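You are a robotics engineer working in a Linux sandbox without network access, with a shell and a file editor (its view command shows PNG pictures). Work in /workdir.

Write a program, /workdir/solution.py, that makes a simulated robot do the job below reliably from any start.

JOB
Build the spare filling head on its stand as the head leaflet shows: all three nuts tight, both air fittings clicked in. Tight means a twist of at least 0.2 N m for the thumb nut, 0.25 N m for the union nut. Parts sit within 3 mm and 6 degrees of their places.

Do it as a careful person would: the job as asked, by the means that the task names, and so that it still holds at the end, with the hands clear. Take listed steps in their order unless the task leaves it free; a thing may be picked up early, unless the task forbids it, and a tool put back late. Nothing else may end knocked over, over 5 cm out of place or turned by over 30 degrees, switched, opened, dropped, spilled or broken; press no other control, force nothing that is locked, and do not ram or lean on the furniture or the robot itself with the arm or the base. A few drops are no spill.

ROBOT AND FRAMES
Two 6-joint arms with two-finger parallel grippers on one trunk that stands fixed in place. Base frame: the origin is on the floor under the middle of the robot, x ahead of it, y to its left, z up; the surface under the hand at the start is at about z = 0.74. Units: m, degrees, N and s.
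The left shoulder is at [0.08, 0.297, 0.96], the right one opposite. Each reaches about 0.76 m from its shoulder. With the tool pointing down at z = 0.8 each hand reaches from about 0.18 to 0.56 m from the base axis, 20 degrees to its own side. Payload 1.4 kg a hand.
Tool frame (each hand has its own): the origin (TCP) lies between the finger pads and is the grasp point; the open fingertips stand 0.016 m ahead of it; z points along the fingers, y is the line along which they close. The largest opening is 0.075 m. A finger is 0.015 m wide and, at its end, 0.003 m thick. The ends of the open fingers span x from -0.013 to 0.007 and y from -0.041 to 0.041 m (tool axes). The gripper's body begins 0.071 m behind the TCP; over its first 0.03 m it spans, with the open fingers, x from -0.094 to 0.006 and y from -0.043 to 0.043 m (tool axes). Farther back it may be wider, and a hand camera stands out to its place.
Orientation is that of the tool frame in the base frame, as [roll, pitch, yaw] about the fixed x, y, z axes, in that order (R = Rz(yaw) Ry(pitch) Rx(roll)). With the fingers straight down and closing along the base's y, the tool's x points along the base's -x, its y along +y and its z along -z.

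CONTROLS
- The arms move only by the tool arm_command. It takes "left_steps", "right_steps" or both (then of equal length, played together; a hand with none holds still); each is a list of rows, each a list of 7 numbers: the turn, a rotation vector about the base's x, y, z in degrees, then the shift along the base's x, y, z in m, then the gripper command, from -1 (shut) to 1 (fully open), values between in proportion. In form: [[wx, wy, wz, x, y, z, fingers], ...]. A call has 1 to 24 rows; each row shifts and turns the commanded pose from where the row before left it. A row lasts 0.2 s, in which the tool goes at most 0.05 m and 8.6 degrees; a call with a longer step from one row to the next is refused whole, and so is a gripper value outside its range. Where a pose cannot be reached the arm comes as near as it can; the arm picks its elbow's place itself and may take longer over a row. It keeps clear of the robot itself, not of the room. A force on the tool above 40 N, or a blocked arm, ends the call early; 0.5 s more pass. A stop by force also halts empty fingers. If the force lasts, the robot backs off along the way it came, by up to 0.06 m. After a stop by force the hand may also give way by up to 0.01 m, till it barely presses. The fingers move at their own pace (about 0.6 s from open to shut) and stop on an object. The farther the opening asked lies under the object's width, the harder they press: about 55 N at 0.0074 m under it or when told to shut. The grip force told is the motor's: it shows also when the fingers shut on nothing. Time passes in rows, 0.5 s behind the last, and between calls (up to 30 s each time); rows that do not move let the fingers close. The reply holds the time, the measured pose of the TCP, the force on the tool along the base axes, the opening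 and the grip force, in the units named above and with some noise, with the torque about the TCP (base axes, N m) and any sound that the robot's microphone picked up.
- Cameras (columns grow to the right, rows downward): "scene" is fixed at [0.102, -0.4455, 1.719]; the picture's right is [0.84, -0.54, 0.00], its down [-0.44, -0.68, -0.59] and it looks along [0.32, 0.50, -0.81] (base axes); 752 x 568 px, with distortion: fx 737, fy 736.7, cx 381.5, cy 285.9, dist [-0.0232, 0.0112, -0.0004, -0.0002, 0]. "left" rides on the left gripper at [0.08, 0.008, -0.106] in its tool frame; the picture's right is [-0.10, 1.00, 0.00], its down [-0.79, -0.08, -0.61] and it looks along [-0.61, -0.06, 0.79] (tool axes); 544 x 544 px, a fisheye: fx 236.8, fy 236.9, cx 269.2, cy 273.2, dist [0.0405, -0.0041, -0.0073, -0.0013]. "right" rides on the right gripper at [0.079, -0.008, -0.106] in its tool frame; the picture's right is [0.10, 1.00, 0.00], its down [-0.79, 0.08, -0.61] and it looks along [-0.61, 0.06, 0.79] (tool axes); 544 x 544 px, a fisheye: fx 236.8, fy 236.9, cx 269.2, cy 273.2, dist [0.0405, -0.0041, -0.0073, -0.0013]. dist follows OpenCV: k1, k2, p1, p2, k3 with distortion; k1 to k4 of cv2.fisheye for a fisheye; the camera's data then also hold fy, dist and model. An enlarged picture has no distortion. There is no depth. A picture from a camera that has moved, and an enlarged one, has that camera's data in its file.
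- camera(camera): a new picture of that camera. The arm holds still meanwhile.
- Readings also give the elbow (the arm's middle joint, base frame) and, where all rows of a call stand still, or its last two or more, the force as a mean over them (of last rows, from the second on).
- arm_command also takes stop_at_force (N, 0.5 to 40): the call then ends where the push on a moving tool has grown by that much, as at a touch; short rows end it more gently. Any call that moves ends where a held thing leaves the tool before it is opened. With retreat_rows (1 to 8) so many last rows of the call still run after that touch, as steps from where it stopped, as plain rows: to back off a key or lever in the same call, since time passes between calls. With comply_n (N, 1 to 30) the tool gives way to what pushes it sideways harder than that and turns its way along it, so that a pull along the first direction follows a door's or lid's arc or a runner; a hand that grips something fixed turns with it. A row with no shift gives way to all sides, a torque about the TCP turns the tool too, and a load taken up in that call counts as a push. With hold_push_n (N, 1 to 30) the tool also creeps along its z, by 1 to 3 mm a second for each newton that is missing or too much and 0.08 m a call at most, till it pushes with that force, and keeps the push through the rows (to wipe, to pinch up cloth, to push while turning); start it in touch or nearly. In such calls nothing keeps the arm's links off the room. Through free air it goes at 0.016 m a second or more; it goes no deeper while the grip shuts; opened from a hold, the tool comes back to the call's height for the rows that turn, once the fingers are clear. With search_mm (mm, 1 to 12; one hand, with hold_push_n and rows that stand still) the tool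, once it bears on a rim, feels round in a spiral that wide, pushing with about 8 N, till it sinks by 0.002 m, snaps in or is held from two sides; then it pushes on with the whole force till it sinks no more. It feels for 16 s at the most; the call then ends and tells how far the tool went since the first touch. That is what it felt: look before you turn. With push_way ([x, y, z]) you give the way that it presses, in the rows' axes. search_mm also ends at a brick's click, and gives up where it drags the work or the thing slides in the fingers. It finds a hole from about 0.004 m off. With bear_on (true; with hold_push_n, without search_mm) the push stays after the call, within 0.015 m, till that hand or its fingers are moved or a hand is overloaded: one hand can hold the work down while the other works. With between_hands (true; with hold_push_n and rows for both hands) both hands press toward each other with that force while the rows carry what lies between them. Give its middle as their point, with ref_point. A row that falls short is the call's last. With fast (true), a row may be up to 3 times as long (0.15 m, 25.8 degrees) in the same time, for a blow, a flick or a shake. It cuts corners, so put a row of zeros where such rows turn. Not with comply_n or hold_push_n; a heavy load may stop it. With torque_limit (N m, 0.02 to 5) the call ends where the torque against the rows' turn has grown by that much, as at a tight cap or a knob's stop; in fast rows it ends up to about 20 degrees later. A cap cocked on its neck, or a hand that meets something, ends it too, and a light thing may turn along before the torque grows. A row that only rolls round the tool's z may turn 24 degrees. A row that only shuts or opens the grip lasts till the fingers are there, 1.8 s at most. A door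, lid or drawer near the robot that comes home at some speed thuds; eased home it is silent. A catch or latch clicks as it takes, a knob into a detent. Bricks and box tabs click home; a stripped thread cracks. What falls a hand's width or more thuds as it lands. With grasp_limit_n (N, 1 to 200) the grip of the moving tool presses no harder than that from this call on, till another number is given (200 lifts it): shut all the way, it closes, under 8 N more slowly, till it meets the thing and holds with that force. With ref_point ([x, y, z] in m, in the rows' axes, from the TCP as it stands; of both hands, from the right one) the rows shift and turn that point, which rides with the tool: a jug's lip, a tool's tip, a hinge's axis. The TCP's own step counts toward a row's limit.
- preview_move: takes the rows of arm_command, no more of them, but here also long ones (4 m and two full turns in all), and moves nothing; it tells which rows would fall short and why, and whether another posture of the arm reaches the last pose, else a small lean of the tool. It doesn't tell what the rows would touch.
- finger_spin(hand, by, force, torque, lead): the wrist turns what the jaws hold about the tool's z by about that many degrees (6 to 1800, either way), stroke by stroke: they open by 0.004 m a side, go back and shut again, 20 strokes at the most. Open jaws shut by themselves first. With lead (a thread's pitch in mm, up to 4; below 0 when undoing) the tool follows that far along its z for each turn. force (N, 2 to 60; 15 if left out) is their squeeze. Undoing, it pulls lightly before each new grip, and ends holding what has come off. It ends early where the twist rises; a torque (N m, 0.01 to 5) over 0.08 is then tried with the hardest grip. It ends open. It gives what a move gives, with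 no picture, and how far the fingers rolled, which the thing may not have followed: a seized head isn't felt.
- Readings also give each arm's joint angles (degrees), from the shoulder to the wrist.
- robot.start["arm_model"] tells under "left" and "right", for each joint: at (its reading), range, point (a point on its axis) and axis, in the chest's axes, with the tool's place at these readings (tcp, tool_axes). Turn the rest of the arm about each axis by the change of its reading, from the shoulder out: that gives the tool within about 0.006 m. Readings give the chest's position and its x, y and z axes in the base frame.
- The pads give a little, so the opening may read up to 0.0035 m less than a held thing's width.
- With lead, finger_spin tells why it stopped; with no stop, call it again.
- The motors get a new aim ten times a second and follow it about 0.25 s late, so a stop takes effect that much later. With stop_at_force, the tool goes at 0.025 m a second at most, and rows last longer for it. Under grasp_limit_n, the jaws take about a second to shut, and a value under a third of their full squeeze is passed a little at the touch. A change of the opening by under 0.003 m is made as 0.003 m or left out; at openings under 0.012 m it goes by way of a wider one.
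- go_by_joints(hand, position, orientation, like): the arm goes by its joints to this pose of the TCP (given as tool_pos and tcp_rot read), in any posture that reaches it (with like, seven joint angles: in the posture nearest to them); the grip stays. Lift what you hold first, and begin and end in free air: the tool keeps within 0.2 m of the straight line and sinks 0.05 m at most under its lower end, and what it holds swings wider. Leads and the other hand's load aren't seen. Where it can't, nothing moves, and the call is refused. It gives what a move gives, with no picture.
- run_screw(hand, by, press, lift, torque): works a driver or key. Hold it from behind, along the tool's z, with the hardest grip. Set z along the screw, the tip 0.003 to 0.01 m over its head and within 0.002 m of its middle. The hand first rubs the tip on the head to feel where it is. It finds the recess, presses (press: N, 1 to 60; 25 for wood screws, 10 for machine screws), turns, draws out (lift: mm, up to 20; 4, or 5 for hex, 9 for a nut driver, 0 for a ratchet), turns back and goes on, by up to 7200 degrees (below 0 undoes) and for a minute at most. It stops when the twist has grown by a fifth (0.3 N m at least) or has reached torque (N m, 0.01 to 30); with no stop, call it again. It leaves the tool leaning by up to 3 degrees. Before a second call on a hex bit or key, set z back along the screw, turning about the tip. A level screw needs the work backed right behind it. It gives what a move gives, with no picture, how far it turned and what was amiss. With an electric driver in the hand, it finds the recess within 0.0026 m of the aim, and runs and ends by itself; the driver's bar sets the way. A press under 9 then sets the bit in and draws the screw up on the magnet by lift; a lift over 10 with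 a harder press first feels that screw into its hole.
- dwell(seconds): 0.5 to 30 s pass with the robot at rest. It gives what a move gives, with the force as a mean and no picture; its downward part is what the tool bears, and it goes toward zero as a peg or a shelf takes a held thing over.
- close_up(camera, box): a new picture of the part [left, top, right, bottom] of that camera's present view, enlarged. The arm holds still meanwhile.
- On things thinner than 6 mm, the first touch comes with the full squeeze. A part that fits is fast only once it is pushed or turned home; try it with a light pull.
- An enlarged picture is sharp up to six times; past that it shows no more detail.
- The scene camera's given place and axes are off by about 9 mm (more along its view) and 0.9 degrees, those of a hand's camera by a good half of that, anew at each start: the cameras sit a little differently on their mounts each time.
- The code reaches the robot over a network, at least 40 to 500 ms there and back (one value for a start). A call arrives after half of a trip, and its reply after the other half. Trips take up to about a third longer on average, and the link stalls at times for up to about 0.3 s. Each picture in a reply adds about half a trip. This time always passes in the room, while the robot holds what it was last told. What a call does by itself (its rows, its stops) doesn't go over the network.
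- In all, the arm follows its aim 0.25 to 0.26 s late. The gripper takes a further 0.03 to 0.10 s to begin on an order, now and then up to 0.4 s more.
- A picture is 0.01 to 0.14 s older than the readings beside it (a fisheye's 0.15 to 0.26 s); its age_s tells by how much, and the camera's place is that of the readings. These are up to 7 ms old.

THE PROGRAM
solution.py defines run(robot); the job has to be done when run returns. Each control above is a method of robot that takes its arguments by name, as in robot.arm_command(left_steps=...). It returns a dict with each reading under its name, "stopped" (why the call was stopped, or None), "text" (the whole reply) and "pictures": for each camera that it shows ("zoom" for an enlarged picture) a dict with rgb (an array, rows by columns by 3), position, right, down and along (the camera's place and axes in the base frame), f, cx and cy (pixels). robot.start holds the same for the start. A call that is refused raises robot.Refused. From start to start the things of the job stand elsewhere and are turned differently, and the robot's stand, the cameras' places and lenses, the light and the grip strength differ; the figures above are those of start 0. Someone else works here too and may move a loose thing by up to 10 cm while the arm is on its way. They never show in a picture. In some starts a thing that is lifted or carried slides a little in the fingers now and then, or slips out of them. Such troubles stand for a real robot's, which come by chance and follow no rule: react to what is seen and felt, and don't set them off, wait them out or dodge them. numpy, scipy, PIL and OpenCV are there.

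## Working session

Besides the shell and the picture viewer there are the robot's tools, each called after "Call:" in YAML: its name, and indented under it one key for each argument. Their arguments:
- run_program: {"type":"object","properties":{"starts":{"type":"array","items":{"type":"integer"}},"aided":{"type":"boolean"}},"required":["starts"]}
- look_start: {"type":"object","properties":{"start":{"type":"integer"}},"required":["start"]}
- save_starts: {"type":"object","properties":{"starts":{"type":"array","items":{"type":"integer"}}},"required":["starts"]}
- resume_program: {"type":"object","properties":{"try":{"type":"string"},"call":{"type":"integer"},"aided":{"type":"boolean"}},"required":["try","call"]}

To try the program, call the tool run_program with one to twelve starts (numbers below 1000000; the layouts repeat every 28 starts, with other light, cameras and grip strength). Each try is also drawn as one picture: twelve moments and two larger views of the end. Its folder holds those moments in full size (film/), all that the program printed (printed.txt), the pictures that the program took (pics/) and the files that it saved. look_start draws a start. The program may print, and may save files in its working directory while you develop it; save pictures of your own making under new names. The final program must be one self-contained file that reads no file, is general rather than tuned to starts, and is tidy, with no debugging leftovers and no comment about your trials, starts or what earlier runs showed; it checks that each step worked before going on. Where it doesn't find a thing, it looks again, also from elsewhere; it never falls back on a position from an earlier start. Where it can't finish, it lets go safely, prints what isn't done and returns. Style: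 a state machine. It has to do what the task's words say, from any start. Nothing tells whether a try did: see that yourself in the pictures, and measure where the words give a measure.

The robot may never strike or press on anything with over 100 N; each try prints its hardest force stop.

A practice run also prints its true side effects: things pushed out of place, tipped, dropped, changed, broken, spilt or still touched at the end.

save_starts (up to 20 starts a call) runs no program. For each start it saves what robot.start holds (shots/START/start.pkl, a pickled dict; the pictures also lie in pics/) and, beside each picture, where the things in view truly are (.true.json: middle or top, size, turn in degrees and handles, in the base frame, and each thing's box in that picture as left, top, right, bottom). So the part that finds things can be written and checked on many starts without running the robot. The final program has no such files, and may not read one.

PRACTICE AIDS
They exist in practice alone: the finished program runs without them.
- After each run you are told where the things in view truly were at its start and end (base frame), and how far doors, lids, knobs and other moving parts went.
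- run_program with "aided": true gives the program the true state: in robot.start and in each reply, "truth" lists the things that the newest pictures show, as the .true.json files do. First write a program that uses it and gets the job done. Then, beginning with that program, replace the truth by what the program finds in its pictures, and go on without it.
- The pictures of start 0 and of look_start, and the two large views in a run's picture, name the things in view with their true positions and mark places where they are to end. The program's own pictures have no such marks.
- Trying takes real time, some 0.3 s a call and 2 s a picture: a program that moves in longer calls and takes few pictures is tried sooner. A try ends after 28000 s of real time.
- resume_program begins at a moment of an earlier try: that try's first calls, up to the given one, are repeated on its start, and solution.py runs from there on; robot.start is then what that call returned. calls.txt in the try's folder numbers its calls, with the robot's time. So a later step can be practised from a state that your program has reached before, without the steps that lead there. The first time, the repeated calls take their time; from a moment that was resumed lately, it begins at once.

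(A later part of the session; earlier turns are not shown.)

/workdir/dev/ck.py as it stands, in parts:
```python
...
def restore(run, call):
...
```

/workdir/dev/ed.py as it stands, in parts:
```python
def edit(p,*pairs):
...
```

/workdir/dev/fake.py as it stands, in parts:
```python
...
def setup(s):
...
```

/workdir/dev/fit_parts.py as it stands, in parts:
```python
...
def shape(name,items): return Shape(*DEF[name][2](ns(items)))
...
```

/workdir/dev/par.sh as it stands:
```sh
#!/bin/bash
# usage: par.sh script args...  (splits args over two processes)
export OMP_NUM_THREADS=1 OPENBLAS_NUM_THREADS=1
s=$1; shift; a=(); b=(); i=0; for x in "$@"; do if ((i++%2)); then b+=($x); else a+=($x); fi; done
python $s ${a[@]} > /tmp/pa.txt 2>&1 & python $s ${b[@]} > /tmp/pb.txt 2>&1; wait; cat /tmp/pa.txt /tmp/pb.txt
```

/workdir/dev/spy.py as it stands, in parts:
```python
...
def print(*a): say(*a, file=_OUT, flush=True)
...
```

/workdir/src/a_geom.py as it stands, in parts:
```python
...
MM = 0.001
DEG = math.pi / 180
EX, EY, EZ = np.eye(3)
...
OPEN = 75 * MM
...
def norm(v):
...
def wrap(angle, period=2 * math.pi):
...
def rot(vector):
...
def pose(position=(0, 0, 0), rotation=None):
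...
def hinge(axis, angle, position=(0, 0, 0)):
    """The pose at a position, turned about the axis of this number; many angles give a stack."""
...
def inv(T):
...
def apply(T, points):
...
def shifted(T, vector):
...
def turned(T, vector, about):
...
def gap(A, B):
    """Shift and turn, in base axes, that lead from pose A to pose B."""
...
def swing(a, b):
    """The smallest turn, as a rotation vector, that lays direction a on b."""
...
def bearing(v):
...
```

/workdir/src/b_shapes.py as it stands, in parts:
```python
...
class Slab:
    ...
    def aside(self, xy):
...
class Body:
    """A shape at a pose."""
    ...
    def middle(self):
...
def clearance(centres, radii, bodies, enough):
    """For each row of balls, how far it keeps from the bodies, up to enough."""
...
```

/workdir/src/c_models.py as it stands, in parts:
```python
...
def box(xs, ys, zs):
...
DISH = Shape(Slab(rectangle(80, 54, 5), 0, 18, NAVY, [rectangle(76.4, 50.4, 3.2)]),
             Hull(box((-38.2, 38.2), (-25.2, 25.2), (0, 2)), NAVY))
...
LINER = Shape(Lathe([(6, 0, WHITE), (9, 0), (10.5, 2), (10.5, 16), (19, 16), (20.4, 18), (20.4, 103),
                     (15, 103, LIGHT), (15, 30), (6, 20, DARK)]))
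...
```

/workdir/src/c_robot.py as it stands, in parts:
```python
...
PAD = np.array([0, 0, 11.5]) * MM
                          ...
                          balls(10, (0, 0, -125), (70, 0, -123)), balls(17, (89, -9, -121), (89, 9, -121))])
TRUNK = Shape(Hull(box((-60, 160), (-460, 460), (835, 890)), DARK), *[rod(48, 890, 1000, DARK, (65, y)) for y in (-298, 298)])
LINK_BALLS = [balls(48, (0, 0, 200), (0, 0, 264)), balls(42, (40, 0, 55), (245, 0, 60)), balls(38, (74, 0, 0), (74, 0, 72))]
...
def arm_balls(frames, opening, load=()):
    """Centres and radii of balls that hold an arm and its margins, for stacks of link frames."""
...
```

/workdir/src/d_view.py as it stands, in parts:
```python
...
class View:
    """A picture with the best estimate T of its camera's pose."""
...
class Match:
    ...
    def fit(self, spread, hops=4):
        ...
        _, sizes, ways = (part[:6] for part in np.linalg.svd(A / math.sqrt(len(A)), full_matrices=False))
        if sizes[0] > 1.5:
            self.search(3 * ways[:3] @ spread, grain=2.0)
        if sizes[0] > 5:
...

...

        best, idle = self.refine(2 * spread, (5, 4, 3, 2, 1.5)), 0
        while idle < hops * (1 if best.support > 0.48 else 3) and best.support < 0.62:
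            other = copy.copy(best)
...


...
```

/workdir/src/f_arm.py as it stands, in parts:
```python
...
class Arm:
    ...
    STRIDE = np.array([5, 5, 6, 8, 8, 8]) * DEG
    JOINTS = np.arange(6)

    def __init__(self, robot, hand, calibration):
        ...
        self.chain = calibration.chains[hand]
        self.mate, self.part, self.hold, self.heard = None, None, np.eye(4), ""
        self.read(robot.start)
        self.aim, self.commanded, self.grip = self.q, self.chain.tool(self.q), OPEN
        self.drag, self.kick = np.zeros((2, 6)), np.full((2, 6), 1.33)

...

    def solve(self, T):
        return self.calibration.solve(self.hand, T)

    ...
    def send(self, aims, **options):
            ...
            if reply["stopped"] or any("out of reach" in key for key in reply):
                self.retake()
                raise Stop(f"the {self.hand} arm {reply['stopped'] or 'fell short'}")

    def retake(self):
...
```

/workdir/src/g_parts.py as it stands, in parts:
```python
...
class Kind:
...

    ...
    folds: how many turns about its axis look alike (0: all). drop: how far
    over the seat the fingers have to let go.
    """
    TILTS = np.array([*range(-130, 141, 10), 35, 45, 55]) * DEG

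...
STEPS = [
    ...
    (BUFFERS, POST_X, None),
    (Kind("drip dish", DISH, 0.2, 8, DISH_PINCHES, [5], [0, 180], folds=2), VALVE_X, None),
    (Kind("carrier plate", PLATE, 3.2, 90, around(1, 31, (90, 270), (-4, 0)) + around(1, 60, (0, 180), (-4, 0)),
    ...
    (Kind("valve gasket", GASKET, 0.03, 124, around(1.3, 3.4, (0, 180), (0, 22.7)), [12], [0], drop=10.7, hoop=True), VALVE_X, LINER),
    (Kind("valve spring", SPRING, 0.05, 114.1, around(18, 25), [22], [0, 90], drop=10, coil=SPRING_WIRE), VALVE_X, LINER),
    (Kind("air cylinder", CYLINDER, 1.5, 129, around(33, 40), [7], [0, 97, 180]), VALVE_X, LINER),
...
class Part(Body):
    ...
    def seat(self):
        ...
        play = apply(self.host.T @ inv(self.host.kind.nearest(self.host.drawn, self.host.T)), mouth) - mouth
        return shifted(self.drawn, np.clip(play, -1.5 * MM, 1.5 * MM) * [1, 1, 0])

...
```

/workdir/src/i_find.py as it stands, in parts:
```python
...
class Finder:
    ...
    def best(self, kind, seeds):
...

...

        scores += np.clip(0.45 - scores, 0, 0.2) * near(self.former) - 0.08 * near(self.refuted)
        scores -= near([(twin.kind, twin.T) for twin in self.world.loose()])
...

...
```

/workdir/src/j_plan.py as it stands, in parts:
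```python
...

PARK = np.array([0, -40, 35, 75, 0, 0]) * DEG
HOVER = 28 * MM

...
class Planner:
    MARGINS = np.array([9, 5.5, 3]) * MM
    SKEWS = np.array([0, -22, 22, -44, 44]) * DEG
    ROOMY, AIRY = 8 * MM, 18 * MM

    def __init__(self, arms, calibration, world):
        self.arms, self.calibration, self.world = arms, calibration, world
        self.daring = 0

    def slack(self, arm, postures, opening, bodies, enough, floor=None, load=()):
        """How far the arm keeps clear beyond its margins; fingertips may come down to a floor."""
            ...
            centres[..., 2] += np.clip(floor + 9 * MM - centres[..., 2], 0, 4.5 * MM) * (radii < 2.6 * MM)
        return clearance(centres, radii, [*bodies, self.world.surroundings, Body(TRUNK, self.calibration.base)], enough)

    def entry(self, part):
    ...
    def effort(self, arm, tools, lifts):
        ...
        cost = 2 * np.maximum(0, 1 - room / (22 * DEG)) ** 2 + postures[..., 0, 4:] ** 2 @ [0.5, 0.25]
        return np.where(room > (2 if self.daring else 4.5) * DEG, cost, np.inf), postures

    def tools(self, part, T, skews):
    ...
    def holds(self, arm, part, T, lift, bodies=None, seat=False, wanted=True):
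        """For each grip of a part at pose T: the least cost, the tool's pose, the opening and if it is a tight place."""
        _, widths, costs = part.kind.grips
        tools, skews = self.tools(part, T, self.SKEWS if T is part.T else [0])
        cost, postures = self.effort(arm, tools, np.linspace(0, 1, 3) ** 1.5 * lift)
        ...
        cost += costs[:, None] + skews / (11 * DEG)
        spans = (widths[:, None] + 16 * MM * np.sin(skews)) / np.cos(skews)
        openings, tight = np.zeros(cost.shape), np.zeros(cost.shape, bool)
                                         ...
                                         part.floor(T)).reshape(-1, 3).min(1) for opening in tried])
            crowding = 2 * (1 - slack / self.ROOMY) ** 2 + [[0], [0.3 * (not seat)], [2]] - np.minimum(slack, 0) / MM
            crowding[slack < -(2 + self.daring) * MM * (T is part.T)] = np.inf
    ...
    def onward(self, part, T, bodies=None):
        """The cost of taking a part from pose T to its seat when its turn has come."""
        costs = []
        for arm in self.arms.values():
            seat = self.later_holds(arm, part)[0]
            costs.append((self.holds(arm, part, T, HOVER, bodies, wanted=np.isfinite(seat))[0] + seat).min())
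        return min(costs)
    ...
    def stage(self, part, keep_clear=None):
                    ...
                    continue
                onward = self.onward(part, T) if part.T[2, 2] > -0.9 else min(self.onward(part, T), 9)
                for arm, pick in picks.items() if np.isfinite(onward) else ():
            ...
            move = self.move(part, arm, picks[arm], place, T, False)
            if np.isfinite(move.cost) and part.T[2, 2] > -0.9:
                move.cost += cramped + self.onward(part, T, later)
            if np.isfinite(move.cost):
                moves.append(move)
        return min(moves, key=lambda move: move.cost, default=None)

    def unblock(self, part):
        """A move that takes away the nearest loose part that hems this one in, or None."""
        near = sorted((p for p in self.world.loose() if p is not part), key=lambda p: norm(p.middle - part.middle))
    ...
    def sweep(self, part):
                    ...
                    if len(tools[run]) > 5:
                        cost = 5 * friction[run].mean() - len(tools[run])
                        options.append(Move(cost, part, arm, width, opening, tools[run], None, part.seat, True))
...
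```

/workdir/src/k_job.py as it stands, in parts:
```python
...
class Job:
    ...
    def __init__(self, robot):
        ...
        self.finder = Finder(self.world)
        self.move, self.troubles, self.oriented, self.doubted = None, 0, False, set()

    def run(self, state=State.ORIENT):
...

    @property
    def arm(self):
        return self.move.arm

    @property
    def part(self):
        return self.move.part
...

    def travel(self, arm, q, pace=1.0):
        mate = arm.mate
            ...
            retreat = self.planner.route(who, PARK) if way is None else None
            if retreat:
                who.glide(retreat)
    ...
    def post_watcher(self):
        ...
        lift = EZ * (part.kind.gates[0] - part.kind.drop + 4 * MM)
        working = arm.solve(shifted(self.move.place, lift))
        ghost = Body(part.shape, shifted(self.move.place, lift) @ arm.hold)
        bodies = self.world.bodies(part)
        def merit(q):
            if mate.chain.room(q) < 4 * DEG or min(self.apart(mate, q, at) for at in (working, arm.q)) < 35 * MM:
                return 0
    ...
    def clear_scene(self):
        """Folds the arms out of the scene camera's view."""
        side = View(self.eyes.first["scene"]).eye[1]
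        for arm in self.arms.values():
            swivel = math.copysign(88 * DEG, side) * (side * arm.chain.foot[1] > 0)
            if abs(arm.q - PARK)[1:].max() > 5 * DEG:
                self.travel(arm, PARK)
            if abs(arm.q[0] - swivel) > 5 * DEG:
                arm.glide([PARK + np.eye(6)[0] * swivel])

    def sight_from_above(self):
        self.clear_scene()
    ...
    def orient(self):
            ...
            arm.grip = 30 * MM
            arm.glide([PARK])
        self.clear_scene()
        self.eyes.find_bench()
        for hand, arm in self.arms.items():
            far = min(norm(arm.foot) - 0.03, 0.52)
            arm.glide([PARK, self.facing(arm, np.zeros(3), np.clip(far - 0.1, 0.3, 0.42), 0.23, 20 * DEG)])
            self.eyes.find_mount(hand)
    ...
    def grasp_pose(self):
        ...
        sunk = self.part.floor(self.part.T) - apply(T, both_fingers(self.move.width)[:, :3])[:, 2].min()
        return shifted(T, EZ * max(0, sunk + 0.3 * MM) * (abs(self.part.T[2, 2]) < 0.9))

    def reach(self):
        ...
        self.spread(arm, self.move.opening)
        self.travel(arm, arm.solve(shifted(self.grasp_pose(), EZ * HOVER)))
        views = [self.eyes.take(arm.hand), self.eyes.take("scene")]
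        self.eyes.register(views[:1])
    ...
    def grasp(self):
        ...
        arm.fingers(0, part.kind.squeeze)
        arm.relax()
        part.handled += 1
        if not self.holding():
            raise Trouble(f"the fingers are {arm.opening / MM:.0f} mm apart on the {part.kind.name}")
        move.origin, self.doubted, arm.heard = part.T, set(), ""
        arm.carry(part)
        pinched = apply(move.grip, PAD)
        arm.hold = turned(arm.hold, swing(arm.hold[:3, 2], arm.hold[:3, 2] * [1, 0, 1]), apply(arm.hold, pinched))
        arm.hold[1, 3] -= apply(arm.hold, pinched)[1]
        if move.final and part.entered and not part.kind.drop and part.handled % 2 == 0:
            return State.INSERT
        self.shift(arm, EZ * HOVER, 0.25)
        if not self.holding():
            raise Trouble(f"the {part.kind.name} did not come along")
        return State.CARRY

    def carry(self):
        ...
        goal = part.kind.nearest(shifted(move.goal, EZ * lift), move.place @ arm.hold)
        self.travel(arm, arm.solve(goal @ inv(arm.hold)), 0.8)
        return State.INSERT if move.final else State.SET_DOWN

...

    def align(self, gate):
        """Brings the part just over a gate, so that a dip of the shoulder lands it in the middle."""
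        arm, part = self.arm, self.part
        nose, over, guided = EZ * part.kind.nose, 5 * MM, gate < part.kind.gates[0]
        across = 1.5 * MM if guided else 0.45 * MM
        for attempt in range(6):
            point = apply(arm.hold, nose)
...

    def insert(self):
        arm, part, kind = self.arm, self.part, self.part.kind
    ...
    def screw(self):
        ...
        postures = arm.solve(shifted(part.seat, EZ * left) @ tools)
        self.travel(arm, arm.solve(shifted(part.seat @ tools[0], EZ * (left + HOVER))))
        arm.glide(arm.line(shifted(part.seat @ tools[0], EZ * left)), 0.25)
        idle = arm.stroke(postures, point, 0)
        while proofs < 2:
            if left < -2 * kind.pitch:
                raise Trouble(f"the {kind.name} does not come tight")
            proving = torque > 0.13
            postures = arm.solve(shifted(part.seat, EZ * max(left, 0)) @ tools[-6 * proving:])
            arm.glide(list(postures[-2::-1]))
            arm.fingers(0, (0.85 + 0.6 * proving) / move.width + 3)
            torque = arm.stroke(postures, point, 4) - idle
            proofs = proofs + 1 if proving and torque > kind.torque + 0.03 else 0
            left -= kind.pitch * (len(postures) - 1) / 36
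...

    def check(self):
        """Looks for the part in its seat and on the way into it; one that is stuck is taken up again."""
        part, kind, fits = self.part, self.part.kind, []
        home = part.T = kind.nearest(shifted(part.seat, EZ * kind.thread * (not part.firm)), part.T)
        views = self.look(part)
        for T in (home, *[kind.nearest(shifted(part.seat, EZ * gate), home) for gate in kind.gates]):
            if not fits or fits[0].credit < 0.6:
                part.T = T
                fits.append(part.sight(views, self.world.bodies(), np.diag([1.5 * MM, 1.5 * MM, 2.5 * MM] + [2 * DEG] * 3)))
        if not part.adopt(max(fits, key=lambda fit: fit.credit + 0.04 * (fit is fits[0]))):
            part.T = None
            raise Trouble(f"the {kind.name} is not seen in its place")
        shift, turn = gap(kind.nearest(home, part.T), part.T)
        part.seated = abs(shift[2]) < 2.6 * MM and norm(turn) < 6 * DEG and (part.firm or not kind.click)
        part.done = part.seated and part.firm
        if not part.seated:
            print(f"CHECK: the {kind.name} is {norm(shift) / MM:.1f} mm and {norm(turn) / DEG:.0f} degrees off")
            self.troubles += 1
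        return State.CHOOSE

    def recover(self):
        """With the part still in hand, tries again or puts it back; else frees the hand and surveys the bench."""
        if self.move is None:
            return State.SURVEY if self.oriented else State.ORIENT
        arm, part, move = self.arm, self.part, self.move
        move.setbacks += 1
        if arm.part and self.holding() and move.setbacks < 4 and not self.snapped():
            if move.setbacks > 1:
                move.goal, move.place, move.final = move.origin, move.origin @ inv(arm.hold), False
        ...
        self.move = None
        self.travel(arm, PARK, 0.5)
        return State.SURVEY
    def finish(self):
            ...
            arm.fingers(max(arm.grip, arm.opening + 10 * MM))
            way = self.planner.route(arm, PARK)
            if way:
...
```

View /workdir/dev/o.png

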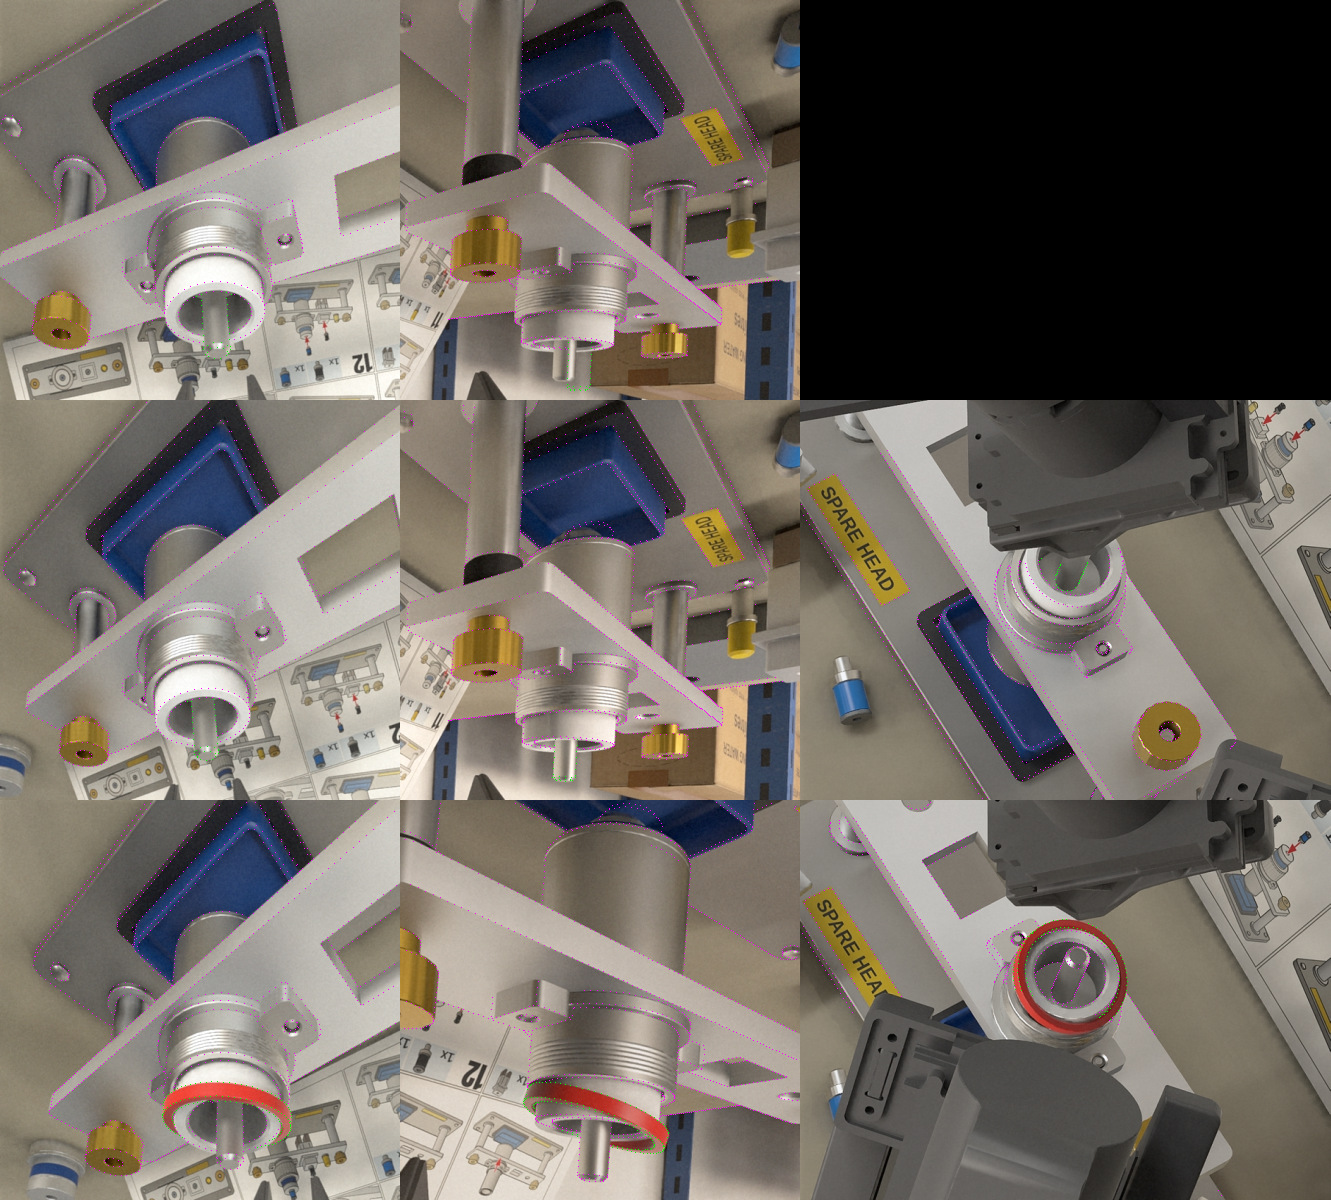

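```bash
cd /workdir && cat dev/ed.py && cat > dev/t.py <<'EOF'
exec(open('/workdir/dev/ed.py').read())
edit('src/f_arm.py',
('''        self.mate, self.part, self.hold, self.heard = None, None, np.eye(4), ""
''','''        self.mate, self.part, self.hold, self.heard = None, None, np.eye(4), ""
        self.park = self.FOLDED + np.eye(6)[0] * math.copysign(88 * DEG, self.chain.foot[1])
'''),
('''    JOINTS = np.arange(6)
''','''    FOLDED = np.array([0, -40, 35, 75, 0, 0]) * DEG
    JOINTS = np.arange(6)
'''),
('''    def solve(self, T):
''','''    @property
    def parked(self):
        return abs(self.q - self.park).max() < 5 * DEG

    def solve(self, T):
'''),
('''                self.retake()
                raise Stop''','''                self.retake()
                self.mate.retake()
                raise Stop'''))
edit('src/d_view.py',
('''        if sizes[0] > 1.5:
            self.search(3''','''        plain = copy.copy(self).refine(2 * spread, (8, 5, 3, 2, 1.5))
        if sizes[0] > 1.5:
            self.search(3'''),
('''        best, idle = self.refine(2 * spread, (5, 4, 3, 2, 1.5)), 0
''','''        best, idle = max(plain, self.refine(2 * spread, (5, 4, 3, 2, 1.5)), key=merit), 0
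'''))
edit('src/g_parts.py',
('around(18, 25), [22], [0, 90], drop=10, coil','around(19, 25) + around(22, 25, cost=1.5), [22], [0, 90],\n          drop=4, coil'),
('''        return shifted(self.drawn, np.clip(play, -1.5 * MM, 1.5 * MM) * [1, 1, 0])''',
 '''        return shifted(self.drawn, np.clip(play, -1.5 * MM, 1.5 * MM) * [1, 1, 0] / (2 if self.kind.coil else 1))'''),
('''    over the seat the fingers have to let go.
''','''    over the seat the fingers have to let go. nose: the height on the part
    that has to meet the first gate. thread: its length and pitch. torque:
    what counts as tight. hoop: it is pinched by its wall. coil: its wire.
'''))
edit('src/i_find.py',
('''        scores += np.clip(0.45''','''        scores[poses[:, 2, 2] < -0.9] *= 0.9
        scores += np.clip(0.45'''))
edit('src/j_plan.py',
('''PARK = np.array([0, -40, 35, 75, 0, 0]) * DEG
''',''),
('[0, -22, 22, -44, 44]','[0, -22, 22, -44, 44, -67, 67, 90]'),
('''        self.daring = 0

    def slack''','''        self.daring, self.failures = 0, []

    def slack'''),
('''        return clearance(centres, radii, [*bodies, self.world.surroundings, Body(TRUNK, self.calibration.base)], enough)
''','''        as_read = clearance(*arm_balls(arm.chain.frames(postures), opening), [Body(TRUNK, pose())], enough)
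        return np.minimum(as_read, clearance(centres, radii, [*bodies, self.world.surroundings], enough))
'''),
('''        return np.where(room > (2 if self.daring else 4.5) * DEG, cost, np.inf), postures
''','''        return np.where(room > (2 if self.daring else 4.5) * DEG, cost + self.distrust(arm, tools), np.inf), postures

    def distrust(self, arm, tools):
        """A cost for tool poses like those with which an arm has lately failed."""
        return sum(2 * np.exp(3 * (np.einsum("...ij,ij", tools[..., :3, :3], T[:3, :3]) - 3))
                   * (np.linalg.norm((tools - T)[..., :2, 3], axis=-1) < 60 * MM) for who, T in self.failures if who is arm)
'''),
('''        _, widths, costs = part.kind.grips
''','''        grips, widths, costs = part.kind.grips
'''),
(('''        spans = (widths[:, None] + 16''','''            crowding = 2 * (1 - slack'''),
'''        lengths = np.ptp(part.shape.corners[:, 2]) + 2 * abs((grips @ pose(PAD))[:, 2, 3:] - part.shape.middle[2])
        spans = np.minimum((widths[:, None] + 16 * MM * np.sin(skews)) / np.cos(skews),
                           widths[:, None] * np.cos(skews) + lengths.round(2) * np.sin(skews))
        cost[spans > OPEN - 6 * MM] = np.inf
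        openings, tight = np.zeros(cost.shape), np.zeros(cost.shape, bool)
        floor = np.inf if seat or (T is part.T and part.entered) else part.floor(T)
        for span in np.unique(spans[np.isfinite(cost)]) if bodies is not None else ():
            chosen, tried = np.nonzero(np.isfinite(cost) & (spans == span)), np.minimum(span + 2 * self.MARGINS, OPEN)
            slack = np.array([self.slack(arm, postures[chosen].reshape(-1, 6), opening, bodies, self.ROOMY, floor)
                              .reshape(-1, 3).min(1) for opening in tried])
'''),
('''    def unblock(self, part):
''','''    def aside(self, move):
        """Changes a move so that it sets the part down in a free place, lying as it does now."""
        arm, part = move.arm, move.part
        spots, cramped = zip(*self.spots(part))
        under = np.append(part.middle[:2], part.floor(part.T))
        motions = np.concatenate([hinge(2, np.arange(0, 360, 30) * DEG, spot) for spot in spots]) @ pose(-under)
        cost, postures = self.effort(arm, motions @ arm.T, (0, HOVER))
        slack = self.slack(arm, postures[:, 0], move.opening, self.world.bodies(part), self.ROOMY, 0)
        best = motions[(cost + np.repeat(cramped, 12) + 9 * (1 - slack / self.ROOMY) ** 2).argmin()]
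        move.goal, move.place, move.final = best @ part.T, best @ arm.T, False

    def unblock(self, part):
'''),
('''cost = 5 * friction[run].mean() - len(tools[run])''','''cost = 5 * friction[run].mean() - len(tools[run]) + 2 * self.distrust(arm, tools[run][0])'''))
edit('src/k_job.py',
('''        self.move, self.troubles, self.oriented, self.doubted = None, 0, False, set()
''','''        self.move, self.troubles, self.oriented, self.doubted, self.bound = None, 0, False, set(), {}
'''),
(('''    def travel(self, arm, q, pace=1.0):''','''            if retreat:'''),
'''    def travel(self, arm, q, pace=1.0, onward=()):
        """Goes to a posture; the other arm makes room for it and for the postures that are to follow."""
        mate, self.bound[arm] = arm.mate, arm.frames(q)[-1]
        crowded = min(self.apart(arm, at, mate.q) for at in (q, *onward)) < 25 * MM
        way = None if crowded and not (mate.parked or mate.part) else self.planner.route(arm, q)
        for who in (mate, arm):
            retreat = None if way or who.parked or who.part else self.planner.route(who, who.park)
'''),
('''        working = arm.solve(shifted(self.move.place, lift))
''','''        working, last = arm.solve([shifted(self.move.place, lift), self.move.place])
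'''),
('for at in (working, arm.q)) < 35 * MM','for at in (arm.q, working, last)) < 35 * MM'),
(('''        side = View(self.eyes.first["scene"]).eye[1]''','''    def sight_from_above'''),
'''        for arm in self.arms.values():
            if not arm.parked:
                self.travel(arm, arm.park)

'''),
('''            arm.glide([PARK])
        self.clear_scene()
''','''            arm.glide([arm.FOLDED, arm.park])
'''),
('arm.glide([PARK, self.facing','arm.glide([arm.FOLDED, self.facing'),
('''            self.travel(arm, PARK)
        self.oriented''','''            self.travel(arm, arm.park)
        self.oriented'''),
('''        self.travel(arm, arm.solve(shifted(self.grasp_pose(), EZ * HOVER)))
''','''        self.travel(arm, arm.solve(shifted(self.grasp_pose(), EZ * HOVER)), onward=[arm.solve(self.grasp_pose())])
'''),
(('''        part.handled += 1
''','''        if move.final and part.entered'''),
'''        part.handled += 1
        askew = abs(move.grip[2, 1]) > (0.2 if arm.opening > move.width + 3 * MM else 0.8)
        if askew:
            move.width = max(arm.opening, 10 * MM)
        if not self.holding():
            raise Trouble(f"the fingers are {arm.opening / MM:.0f} mm apart on the {part.kind.name}")
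        move.origin, self.doubted, arm.heard = part.T, set(), ""
        arm.carry(part)
        if askew:
            self.planner.aside(move)
        else:
            pinched = apply(move.grip, PAD)
            arm.hold = turned(arm.hold, swing(arm.hold[:3, 2], arm.hold[:3, 2] * [1, 0, 1]), apply(arm.hold, pinched))
            arm.hold[1, 3] -= apply(arm.hold, pinched)[1]
'''),
('''        self.travel(arm, arm.solve(goal @ inv(arm.hold)), 0.8)
''','''        if part.entered:
            self.shift(arm, EZ * (self.planner.entry(part) - self.height()), 0.25)
        self.travel(arm, arm.solve(goal @ inv(arm.hold)), 0.8, [arm.solve(move.place)])
'''),
('''    def align(self, gate):''','''    def align(self, gate, guided=False):'''),
('''        nose, over, guided = EZ * part.kind.nose, 5 * MM, gate < part.kind.gates[0]
        across = 1.5 * MM if guided else 0.45 * MM
''','''        nose, over, across = EZ * part.kind.nose, 5 * MM, 1.5 * MM if guided else 0.45 * MM
'''),
(('''    def insert(self):''','''        arm.relax()
        if not part.entered:'''),
'''    def dip(self, depth, pushes):
        """Lowers the part by the shoulder alone, pushing harder while it hangs; tells if it got down."""
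        arm = self.arm
        point = apply(arm.hold, EZ * self.part.kind.nose)
        goal = arm.q + np.eye(6)[1] * (depth - self.height()) / arm.jacobian(arm.q, point)[2, 1]
        for force, shake in pushes:
            if self.height() > depth + 2.2 * MM:
                arm.press([goal], point, force, shake, 2, pace=0.15)
        return self.height() <= depth + 2.2 * MM

    def insert(self):
        arm, part, kind = self.arm, self.part, self.part.kind
        self.post_watcher()
        self.measure(part, 3.2 * MM, 2 * DEG)
        for gate in kind.gates[kind.gates < self.height() + 3 * MM]:
            for attempt in range(5):
                self.align(gate, guided=gate < kind.gates[0])
                if self.dip(max(gate - (3.7 if kind.click else 5) * MM, kind.drop), ((1, 0), (3, 0.6 * DEG), (5, 1.6 * DEG))):
                    break
                self.shift(arm, EZ * (gate + 5 * MM - self.height()))
            else:
                raise Trouble(f"the {kind.name} does not go in")
        if kind.coil:
            self.align(2.5 * MM)
            self.dip(MM, [(0.5, 0)])
        for force, shake in () if kind.coil else ((2, 0), (5, 0.6 * DEG), (8, 1.6 * DEG)):
            if self.height() > kind.drop + kind.thread + MM:
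                way = arm.line(self.tool_for(part.seat, kind.drop + kind.thread))
                arm.press(way, apply(arm.hold, EZ * kind.nose), force, shake, 2)
'''),
('''        self.travel(arm, arm.solve(shifted(part.seat @ tools[0], EZ * (left + HOVER))))
''','''        self.travel(arm, arm.solve(shifted(part.seat @ tools[0], EZ * (left + HOVER))), onward=postures)
'''),
('''            proving = torque > 0.13
            postures = arm.solve(shifted(part.seat, EZ * max(left, 0)) @ tools[-6 * proving:])
''','''            proving, part.T = torque > 0.13 and left < 1.5 * MM, shifted(part.seat, EZ * max(left, 0))
            postures = arm.solve(part.T @ tools[-6 * proving:])
'''),
('''            torque = arm.stroke(postures, point, 4) - idle
''','''            if not self.holding():
                raise Trouble(f"the fingers miss the {kind.name}")
            torque = arm.stroke(postures, point, 4) - idle
'''),
(('''    def check(self):''','''    def recover(self):'''),
'''    def check(self):
        """Looks for the part in its seat and on the way into it; one that sits badly is taken up again."""
        part, kind, fits = self.part, self.part.kind, []
        home = part.T = kind.nearest(shifted(part.seat, EZ * np.clip(self.height(), 0, kind.thread)), part.T)
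        if not (kind.click and part.firm):
            views = self.look(part)
            for T in (home, *[kind.nearest(shifted(part.seat, EZ * gate), home) for gate in kind.gates]):
                if not fits or fits[0].credit < 0.6:
                    part.T = T
                    fits.append(part.sight(views, self.world.bodies(), np.diag([1.5 * MM, 1.5 * MM, 2.5 * MM] + [2 * DEG] * 3)))
            if not part.adopt(max(fits, key=lambda fit: fit.credit + 0.04 * (fit is fits[0]))):
                part.T, part.seated = None, False
                raise Trouble(f"the {kind.name} is not seen in its place")
        shift, turn = gap(kind.nearest(part.seat, part.T), part.T)
        centred = not kind.coil or norm(shift[:2]) < (1 + 0.4 * part.handled) * MM
        level = -2.6 * MM < shift[2] < kind.thread + 2.6 * MM and norm(turn) < 6 * DEG
        part.firm &= shift[2] < 2.6 * MM or not kind.thread
        part.seated = centred and level and (part.firm or not kind.click)
        part.done = part.seated and part.firm
        if part.done:
            self.planner.failures.clear()
        elif not part.seated:
            print(f"CHECK: the {kind.name} is {norm(shift) / MM:.1f} mm and {norm(turn) / DEG:.0f} degrees off")
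            self.troubles += 1
        return State.CHOOSE

'''),
('''        move.setbacks += 1
''','''        move.setbacks += 1
        self.planner.failures.append((arm, self.bound[arm]))
'''),
('self.travel(arm, PARK, 0.5)','self.travel(arm, arm.park, 0.5)'),
('self.planner.route(arm, PARK)','self.planner.route(arm, arm.park)'))
EOF
python dev/t.py && grep -n PARK src/*.py dev/*.py | cut -c1-120; python dev/lint.py 1; cat dev/fake.py dev/cases.py
```

```text
def edit(p,*pairs):
    s=open(p).read()
    for a,b in pairs:
        if isinstance(a,tuple): a=s[s.index(a[0]):s.index(a[1],s.index(a[0])+1) if a[1] else None]
        assert s.count(a)==1,(p,a[:60],s.count(a)); s=s.replace(a,b)
    open(p,'w').write(s)
dev/fake.py:10:    for a in arms.values(): a.q=PARK
dev/sim_plan.py:8:        r3=P.route(a,PARK); a.q=PARK
dev/t.py:43:('''PARK = np.array([0, -40, 35, 75, 0, 0]) * DEG
dev/t.py:116:('''            arm.glide([PARK])
dev/t.py:120:('arm.glide([PARK, self.facing','arm.glide([arm.FOLDED, self.facing'),
dev/t.py:121:('''            self.travel(arm, PARK)
dev/t.py:231:('self.travel(arm, PARK, 0.5)','self.travel(arm, arm.park, 0.5)'),
dev/t.py:232:('self.planner.route(arm, PARK)','self.planner.route(arm, arm.park)'))
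unused wrap
unused PLATE_TOP
unused on_level
from lib import *
def true_pose(kind,t,W):
    R=rot(EZ*t['yaw']*DEG)@rot(EY*t['tilt']*DEG)
    return W@pose(np.array(t['centre'])-R@kind.shape.middle,R)
class FakeRobot:
    def __init__(s,n): s.start=start(n)
def setup(s):
    robot=FakeRobot(s); W=inv(stand_of(s)); cal=Calibration({h:Chain(robot.start,h) for h in HANDS},W)
    arms={h:Arm(robot,h,cal) for h in HANDS}; world=World(); Tr=truth(s)
    for a in arms.values(): a.q=PARK
    arms['left'].mate,arms['right'].mate=arms['right'],arms['left']
    B={0:(-73,147,-2.5),1:(-25,115,0),2:(-74,159,-2),3:(-4,164,-4),4:(-9,156,2),5:(-48,119,4),6:(-39,171,-11),7:(42,162,3),8:(16,166,-13),9:(-55,161,-8),10:(58,166,0),11:(62,165,14),12:(-25,145,-2),13:(51,144,-3),14:(-8,143,9),15:(-1,142,-2),16:(-35,173,-8),17:(-9,157,-9),18:(79,123,-3),19:(-26,144,8)}[s]
    world.leaflet.T=hinge(2,B[2]*DEG,(B[0]*MM,B[1]*MM,0))
    for p in world.parts:
        t=next((t for t in Tr if t['name']==p.kind.name),None)
        if t: Tr.remove(t); p.T=true_pose(p.kind,t,W)
    return robot,cal,arms,world
exec(open('/workdir/dev/lib.py').read())
import re
def cases(runs, tags=('measure','check')):
    for r in runs:
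        errs={}
        for l in open(f'/workdir/runs/{r}/dev.txt'):
            m=re.search(r'#(\d+).*true-est \[([^\]]*)\] tilt (\d+)',l)
            if m: errs[int(m[1])]=(np.array(m[2].split(),float)*MM,int(m[3]))
        with open(f'/workdir/runs/{r}/log.pkl','rb') as f:
            while True:
                try: it=pickle.load(f)
                except Exception: break
                if it[0]=='views' and it[3] in tags and it[4] in errs and it[1]:
                    w=World()
                    for p,(T,s) in zip(w.parts,it[6]): p.T,p.seated=T,s
                    if len(it)>7: w.leaflet.T=it[7]
                    yield r,it[4],it[3],unpack_all(it),w,w.parts[it[5]],errs[it[4]]
```

```bash
cd /workdir && sed -i 's/a.q=PARK/a.q=a.park/; s/P.route(a,PARK)/P.route(a,a.park)/' dev/fake.py dev/sim_plan.py && grep -n -B2 -A4 "def wrap\|def on_level" src/*.py | cut -c1-150; grep -n "PLATE_TOP" src/*.py; cat > dev/t.py <<'EOF'
exec(open('/workdir/dev/ed.py').read())
edit('src/c_robot.py',('box((-60, 160)','box((-60, 164)'))
edit('src/k_job.py',
('''        idle = arm.stroke(postures, point, 0)
''','''        idle = [arm.stroke(postures, point, 0)]
'''),
('''            torque = arm.stroke(postures, point, 4) - idle
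''','''            reading = arm.stroke(postures, point, 4)
            torque = reading - np.median(idle)
            idle += [reading - 0.04] * int(left > 2 * MM)
'''))
EOF
python dev/t.py; timeout 560 dev/par.sh dev/sim_plan.py 0 1 2 3 4 5 6 7 8 9 10 11 12 13 14 15 16 17 18 19 | python -c "
import sys,re
for l in sys.stdin:
    w=l.split(); print(w[0],' '.join(x for x in w[1:] if not re.fullmatch(r'\w+:[lr]\d+/\d+\([0-3]\.\d\)',x)))"
```

```text
src/a_geom.py-34-
src/a_geom.py-35-
src/a_geom.py:36:def wrap(angle, period=2 * math.pi):
src/a_geom.py-37-    return (angle + period / 2) % period - period / 2
src/a_geom.py-38-
src/a_geom.py-39-
src/a_geom.py-40-def rot(vector):
--
src/d_view.py-68-        return self.lens.rays(pixels) @ self.T[:3, :3].T
src/d_view.py-69-
src/d_view.py:70:    def on_level(self, pixels, z):
src/d_view.py-71-        rays = self.rays(pixels)
src/d_view.py-72-        return self.eye + rays * (z - self.eye[2]) / np.minimum(rays[..., 2:], -1e-3)
src/d_view.py-73-
src/d_view.py-74-    def pixel_size(self, point):
src/c_models.py:10:PLATE_TOP = 100
0 18s
2 ~fitting:l19/19(3.6) 17s
4 ~liner:l20/20(0.0) ~fitting:l1/1(2.7) 24s
6 ~eye:r30/30(0.2) 19s
8 ~liner:l20/20(0.1) ~fitting:l39/39(7.9) 22s
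10 ~liner:l20/20(0.3) ~fitting:l39/39(4.8) 23s
12 ~fitting:l1/1(3.2) 20s
14 ~gripper:r40/40(0.8) ~buffer:r45/45(7.0) 21s
16 ~liner:l30/30(0.6) ~plate:r10/10(2.8) ~eye:l3/3(3.2) 19s
18 ~nut:r17/20(0.4) ~fitting:l39/39(3.6) 27s
1 ~nut:l20/20(0.1) ~fitting:l49/49(6.4) 25s
3 ~fitting:l39/39(3.7) 24s
5 ~dish:r50/50(7.5) ~fitting:l31/31(6.9) 23s
7 ~nut:l30/30(0.1) ~fitting:l10/10(7.0) 34s
9 ~liner:r30/30(0.3) 19s
11 ~fitting:l51/40(3.3) ~dish:r30/30(0.8) FAIL nozzle liner 28s
13 ~spring:l20/20(0.6) ~fitting:l1/1(2.6) 25s
15 ~liner:l41/30(3.0) ~gripper:l35/35(0.9) ~fitting:l19/19(3.0) 22s
17 ~fitting:l19/19(4.7) ~nut:r9/10(1.2) 27s
19 ~fitting:l39/39(9.5) ~nut:r20/20(0.1) ~gripper:l30/30(1.4) 20s
```

```bash
cd /workdir && cat > dev/t.py <<'EOF'
exec(open('/workdir/dev/ed.py').read())
edit('src/a_geom.py',(('def wrap(','def rot('),''))
edit('src/d_view.py',(('    def on_level(','    def pixel_size'),''))
edit('src/c_models.py',('PLATE_TOP = 100\n',''))
EOF
python dev/t.py; grep "nozzle liner" runs/024_start11/dev.txt | cut -c1-150; cat > dev/t2.py <<'EOF'
exec(open('/workdir/dev/ck.py').read())
import re
for run in ('024_start11','028_start12'):
    c=int(re.search(r'REACH call (\d+).*nozzle liner',open(f'/workdir/runs/{run}/dev.txt').read()).group(1))
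    job=restore(run,c); p=job.world.parts[7]; print(p.middle/MM,p.T[:3,2])
    P=job.planner
    for P.daring in (0,1.5,3):
        for a in job.arms.values():
            h=P.holds(a,p,p.T,HOVER,job.world.bodies(p)); print(P.daring,a.hand,np.isfinite(h[0]).sum(),h[0].min().round(1),end=' | ')
        m=P.next_move(p); print(m and (m.part.kind.name,m.final,m.arm.hand,round(m.cost,1),m.goal[:3,3]/MM,m.goal[:3,2],m.opening))
sys.path.insert(0,'/workdir/dev'); import fake
r,cal,arms,world=fake.setup(11); p=world.parts[7]; print(p.middle/MM,p.T[:3,2])
EOF
python dev/t2.py
```

```text
REACH call 194 t 279.3 cpu 44 nozzle liner left stage [ 165. -228.   20.] cost 2.4 tilt 40
REACH call 924 t 1625.2 cpu 156 nozzle liner right final cost 2.4 tilt 55
  checked #68 nozzle liner sup 0.57 0.74/75 off [ 1.4  -5.14 -0.83] [-3.12 -0.81  0.  ] true-est [0.1 2.3 0.4] tilt 0 yaw 172 foot 33
[53.72 90.88 20.4 ] [0.42 0.91 0.  ]
0 left 3 0.1 | 0 right 0 inf | ('nozzle liner', False, 'left', np.float64(1.9), array([ 164.9 , -228.25,   20.4 ]), array([0.87, 0.5 , 0.  ]), np.float64(0.059000000000000004))
1.5 left 3 0.1 | 1.5 right 0 inf | ('nozzle liner', False, 'left', np.float64(1.9), array([ 164.9 , -228.25,   20.4 ]), array([0.87, 0.5 , 0.  ]), np.float64(0.059000000000000004))
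3 left 3 0.1 | 3 right 0 inf | ('nozzle liner', False, 'left', np.float64(1.9), array([ 164.9 , -228.25,   20.4 ]), array([0.87, 0.5 , 0.  ]), np.float64(0.059000000000000004))
[ -16.91 -139.03   24.86] [ 0.05 -0.99  0.14]
0 left 4 0.1 | 0 right 6 0.7 | ('nozzle liner', True, 'right', np.float64(4.6), array([35.28, -0.03, 33.  ]), array([0., 0., 1.]), np.float64(0.059000000000000004))
1.5 left 4 0.1 | 1.5 right 7 0.7 | ('nozzle liner', True, 'right', np.float64(4.6), array([35.28, -0.03, 33.  ]), array([0., 0., 1.]), np.float64(0.059000000000000004))
3 left 5 0.1 | 3 right 8 0.7 | ('nozzle liner', True, 'right', np.float64(4.6), array([35.28, -0.03, 33.  ]), array([0., 0., 1.]), np.float64(0.059000000000000004))
[54. 91. 20.] [-0.91  0.42  0.  ]
```

```bash
cd /workdir && cat > dev/stress.py <<'EOF'
from fake import *
N=int(os.environ.get('N',8))
for idx in map(int,sys.argv[1:]):
    rng=np.random.default_rng(idx); t0=time.time(); kind=STEPS[idx][0]; line=[]
    for rest in kind.rests:
        if kind.shape is LINER and 0.05<rest[2,2]<0.9: continue
        res=[]
        for n in range(N):
            s=int(rng.integers(20)); robot,cal,arms,world=setup(s); P=Planner(arms,cal,world); p=world.parts[idx]
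            for o in world.parts[:idx]: o.T=o.drawn; o.seated=True
            for o in world.parts[idx+1:]:
                if o.T is not None and abs(o.middle[0])<.15 and abs(o.middle[1])<.06: o.T=None
            while True:
                T=hinge(2,rng.uniform(0,6.28),(rng.uniform(-.3,.38),rng.uniform(-.22,.11),0))@rest; pts=apply(T,kind.points)
                if clearance(pts[None],np.zeros(len(pts)),[b for b in world.bodies(p) if b is not world.table],.02)[0]>0.5*MM: break
            p.T=T; p.handled=1; out=''
            for k in range(5):
                m=P.plan(p)
                if m is None: out+='X(s%d %d,%d/%d)'%(s,*(T[:2,3]/MM),bearing(T[:3,2] if abs(T[2,2])<.9 else T[:3,0])/DEG); break
                if abs(m.grip[2,1])>0.8:
                    m.arm.q=m.arm.solve(m.part.T@m.grip); P.aside(m); m.arm.q=m.arm.park; out+='a'
                else: out+='u' if m.part is not p else 'F' if m.final else 's'
                m.part.T=m.goal; m.part.handled+=1
                if m.final: break
            res.append(out)
        line.append('%d: %s'%(round(math.degrees(math.acos(rest[2,2]))),' '.join(res)))
    print(kind.name,' | '.join(line),'%.0fs'%(time.time()-t0),flush=True)
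EOF
timeout 575 dev/par.sh dev/stress.py 1 2 5 6 7 8 9 10 11 12 13 14 15
```

```text
buffer 0: F F F F F F F F | 90: F F F F F sF sF sF 11s
thumb nut 0: F F F uF F F F F | 54: F F F F uF F F F | 90: F F sF F F aF sF F | 180: sF sF sF sF usF sF sF sF 38s
nozzle liner 0: F F F F F F F F | 90: F F F sF F F sF uF | 180: sF sF sF sF sF X(s11 -64,92/-115) sF sF 23s
valve gasket 0: F F F F F F F F 7s
air cylinder 0: F F F F F F F F | 97: F F F F F sF F sF | 180: sF sF sF X(s12 -189,109/-50) sF sF sF X(s9 81,97/-148) 29s
photo eye 0: F F F F F F F F | 93: sF X(s13 75,109/-92) F F F F F F 9s
black air fitting 91: sF aF sF F F sF F X(s15 -1,73/168) | 0: F F F X(s15 -19,67/-52) F F F F | 180: sF sF sF sF X(s17 -157,2/-1) sF sF X(s11 -156,65/-173) 71s
drip dish 0: F F sF F F F F F | 180: X(s10 -23,101/105) X(s8 358,-205/37) X(s7 316,1/-178) X(s17 18,-102/-92) X(s18 371,-138/166) X(s3 -3,-143/35) X(s2 -94,91/141) X(s1 348,36/-4) 82s
valve body 0: F F F F F F F F | 90: sF sF F F F F sF F | 90: F sF X(s8 66,73/28) sF sF F F X(s14 -161,73/14) | 180: X(s18 58,89/-157) X(s6 212,-144/-24) X(s8 -121,-138/-117) X(s17 -164,-88/-123) X(s0 295,94/51) X(s6 -22,-170/85) X(s11 247,-105/-24) X(s13 370,92/42) 68s
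valve stem 0: F F F F F F F F | 83: F F sF sF F sF F F 7s
valve spring 0: uF F F F F F F F | 90: sF F sF F aF F F F 19s
union nut 0: F F F F F F F F | 90: sF F X(s10 96,82/-167) aF sF F F F | 180: sF sF sF sF sF sF sF sF 18s
cap gripper 0: sF sF F F F F F F | 85: X(s2 184,145/-113) F sF sF sF F sF F | 85: F X(s7 67,-175/-132) F X(s4 28,-115/42) F F F sF | 180: X(s7 -132,79/-178) X(s15 126,-210/28) X(s9 0,-99/-125) X(s0 288,-32/-72) X(s2 -68,108/-132) X(s6 218,-86/57) X(s8 199,-34/102) X(s2 373,-147/100) 9s
```

```bash
cd /workdir && grep -n -A3 "^DISH" src/c_models.py | cut -c1-200; cat > dev/t.py <<'EOF'
exec(open('/workdir/dev/ed.py').read())
edit('src/j_plan.py',
('''        """The cost of taking a part from pose T to its seat when its turn has come."""
        costs = []
        for arm in self.arms.values():
            seat = self.later_holds(arm, part)[0]
''','''        """The cost of taking a part from pose T to its seat when its turn has come, or else of standing it up."""
        costs, standing_up = [], np.where((part.kind.grips[0][:, 2, 2] < -0.55) & (T[2, 2] < 0.9), 9, np.inf)
        for arm in self.arms.values():
            seat = np.minimum(self.later_holds(arm, part)[0], standing_up)
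'''),
('''onward = self.onward(part, T) if part.T[2, 2] > -0.9 else min(self.onward(part, T), 9)''','''onward = self.onward(part, T)'''),
('''            if np.isfinite(move.cost) and part.T[2, 2] > -0.9:
''','''            if np.isfinite(move.cost):
'''))
edit('src/g_parts.py',
('''(Kind("drip dish", DISH, 0.2, 8, DISH_PINCHES, [5], [0, 180], folds=2)''','''(Kind("drip dish", DISH, 0.2, 8, DISH_PINCHES + around(6, 54, cost=5), [5], [0, 90, 180], folds=2)'''),
('[*range(-130, 141, 10), 35, 45, 55]','[*range(-130, 141, 10), 35, 45, 55, 160]'))
edit('src/k_job.py',('* (abs(self.part.T[2, 2]) < 0.9))','* (self.part.T[2, 2] < 0.9))'))
EOF
python dev/t.py; N=6 timeout 575 dev/par.sh dev/stress.py 2 14 11 12
```

```text
49:DISH = Shape(Slab(rectangle(80, 54, 5), 0, 18, NAVY, [rectangle(76.4, 50.4, 3.2)]),
50-             Hull(box((-38.2, 38.2), (-25.2, 25.2), (0, 2)), NAVY))
51-PLATE = Shape(Slab(rectangle(260, 60, 5), 0, 10, LIGHT, [rectangle(33, 29, 0, (WINDOW_X, 0))],
52-                   [(POST_X, 0, 4.5), (-POST_X, 0, 4.5), (EYE_X, 0, 6.3), (VALVE_X, 0, 24.9)]),
drip dish 0: F F sF F F F | 90: ssF sF ssF sF F ssF | 90: sF usF sF sF sF X(s2 -223,107/-65) | 180: ssF ssF ssF usF sF uuuuu 94s
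air cylinder 0: F F F F F F | 97: F sF F F F F | 180: sF sF sF sF sF sF 16s
cap gripper 0: sF sF F F F F | 85: sF sF X(s2 184,145/-113) F sF sF | 85: sF F X(s7 -179,-132/23) F F X(s7 67,-175/-132) | 180: X(s11 372,-10/-152) X(s4 57,-89/-137) X(s13 85,-187/-31) X(s3 37,-194/163) X(s9 3,-194/121) X(s13 -73,-120/92) 7s
union nut 0: F F F F F F | 90: F F sF F X(s10 96,82/-167) aF | 180: sF sF sF sF sF sF 15s
```

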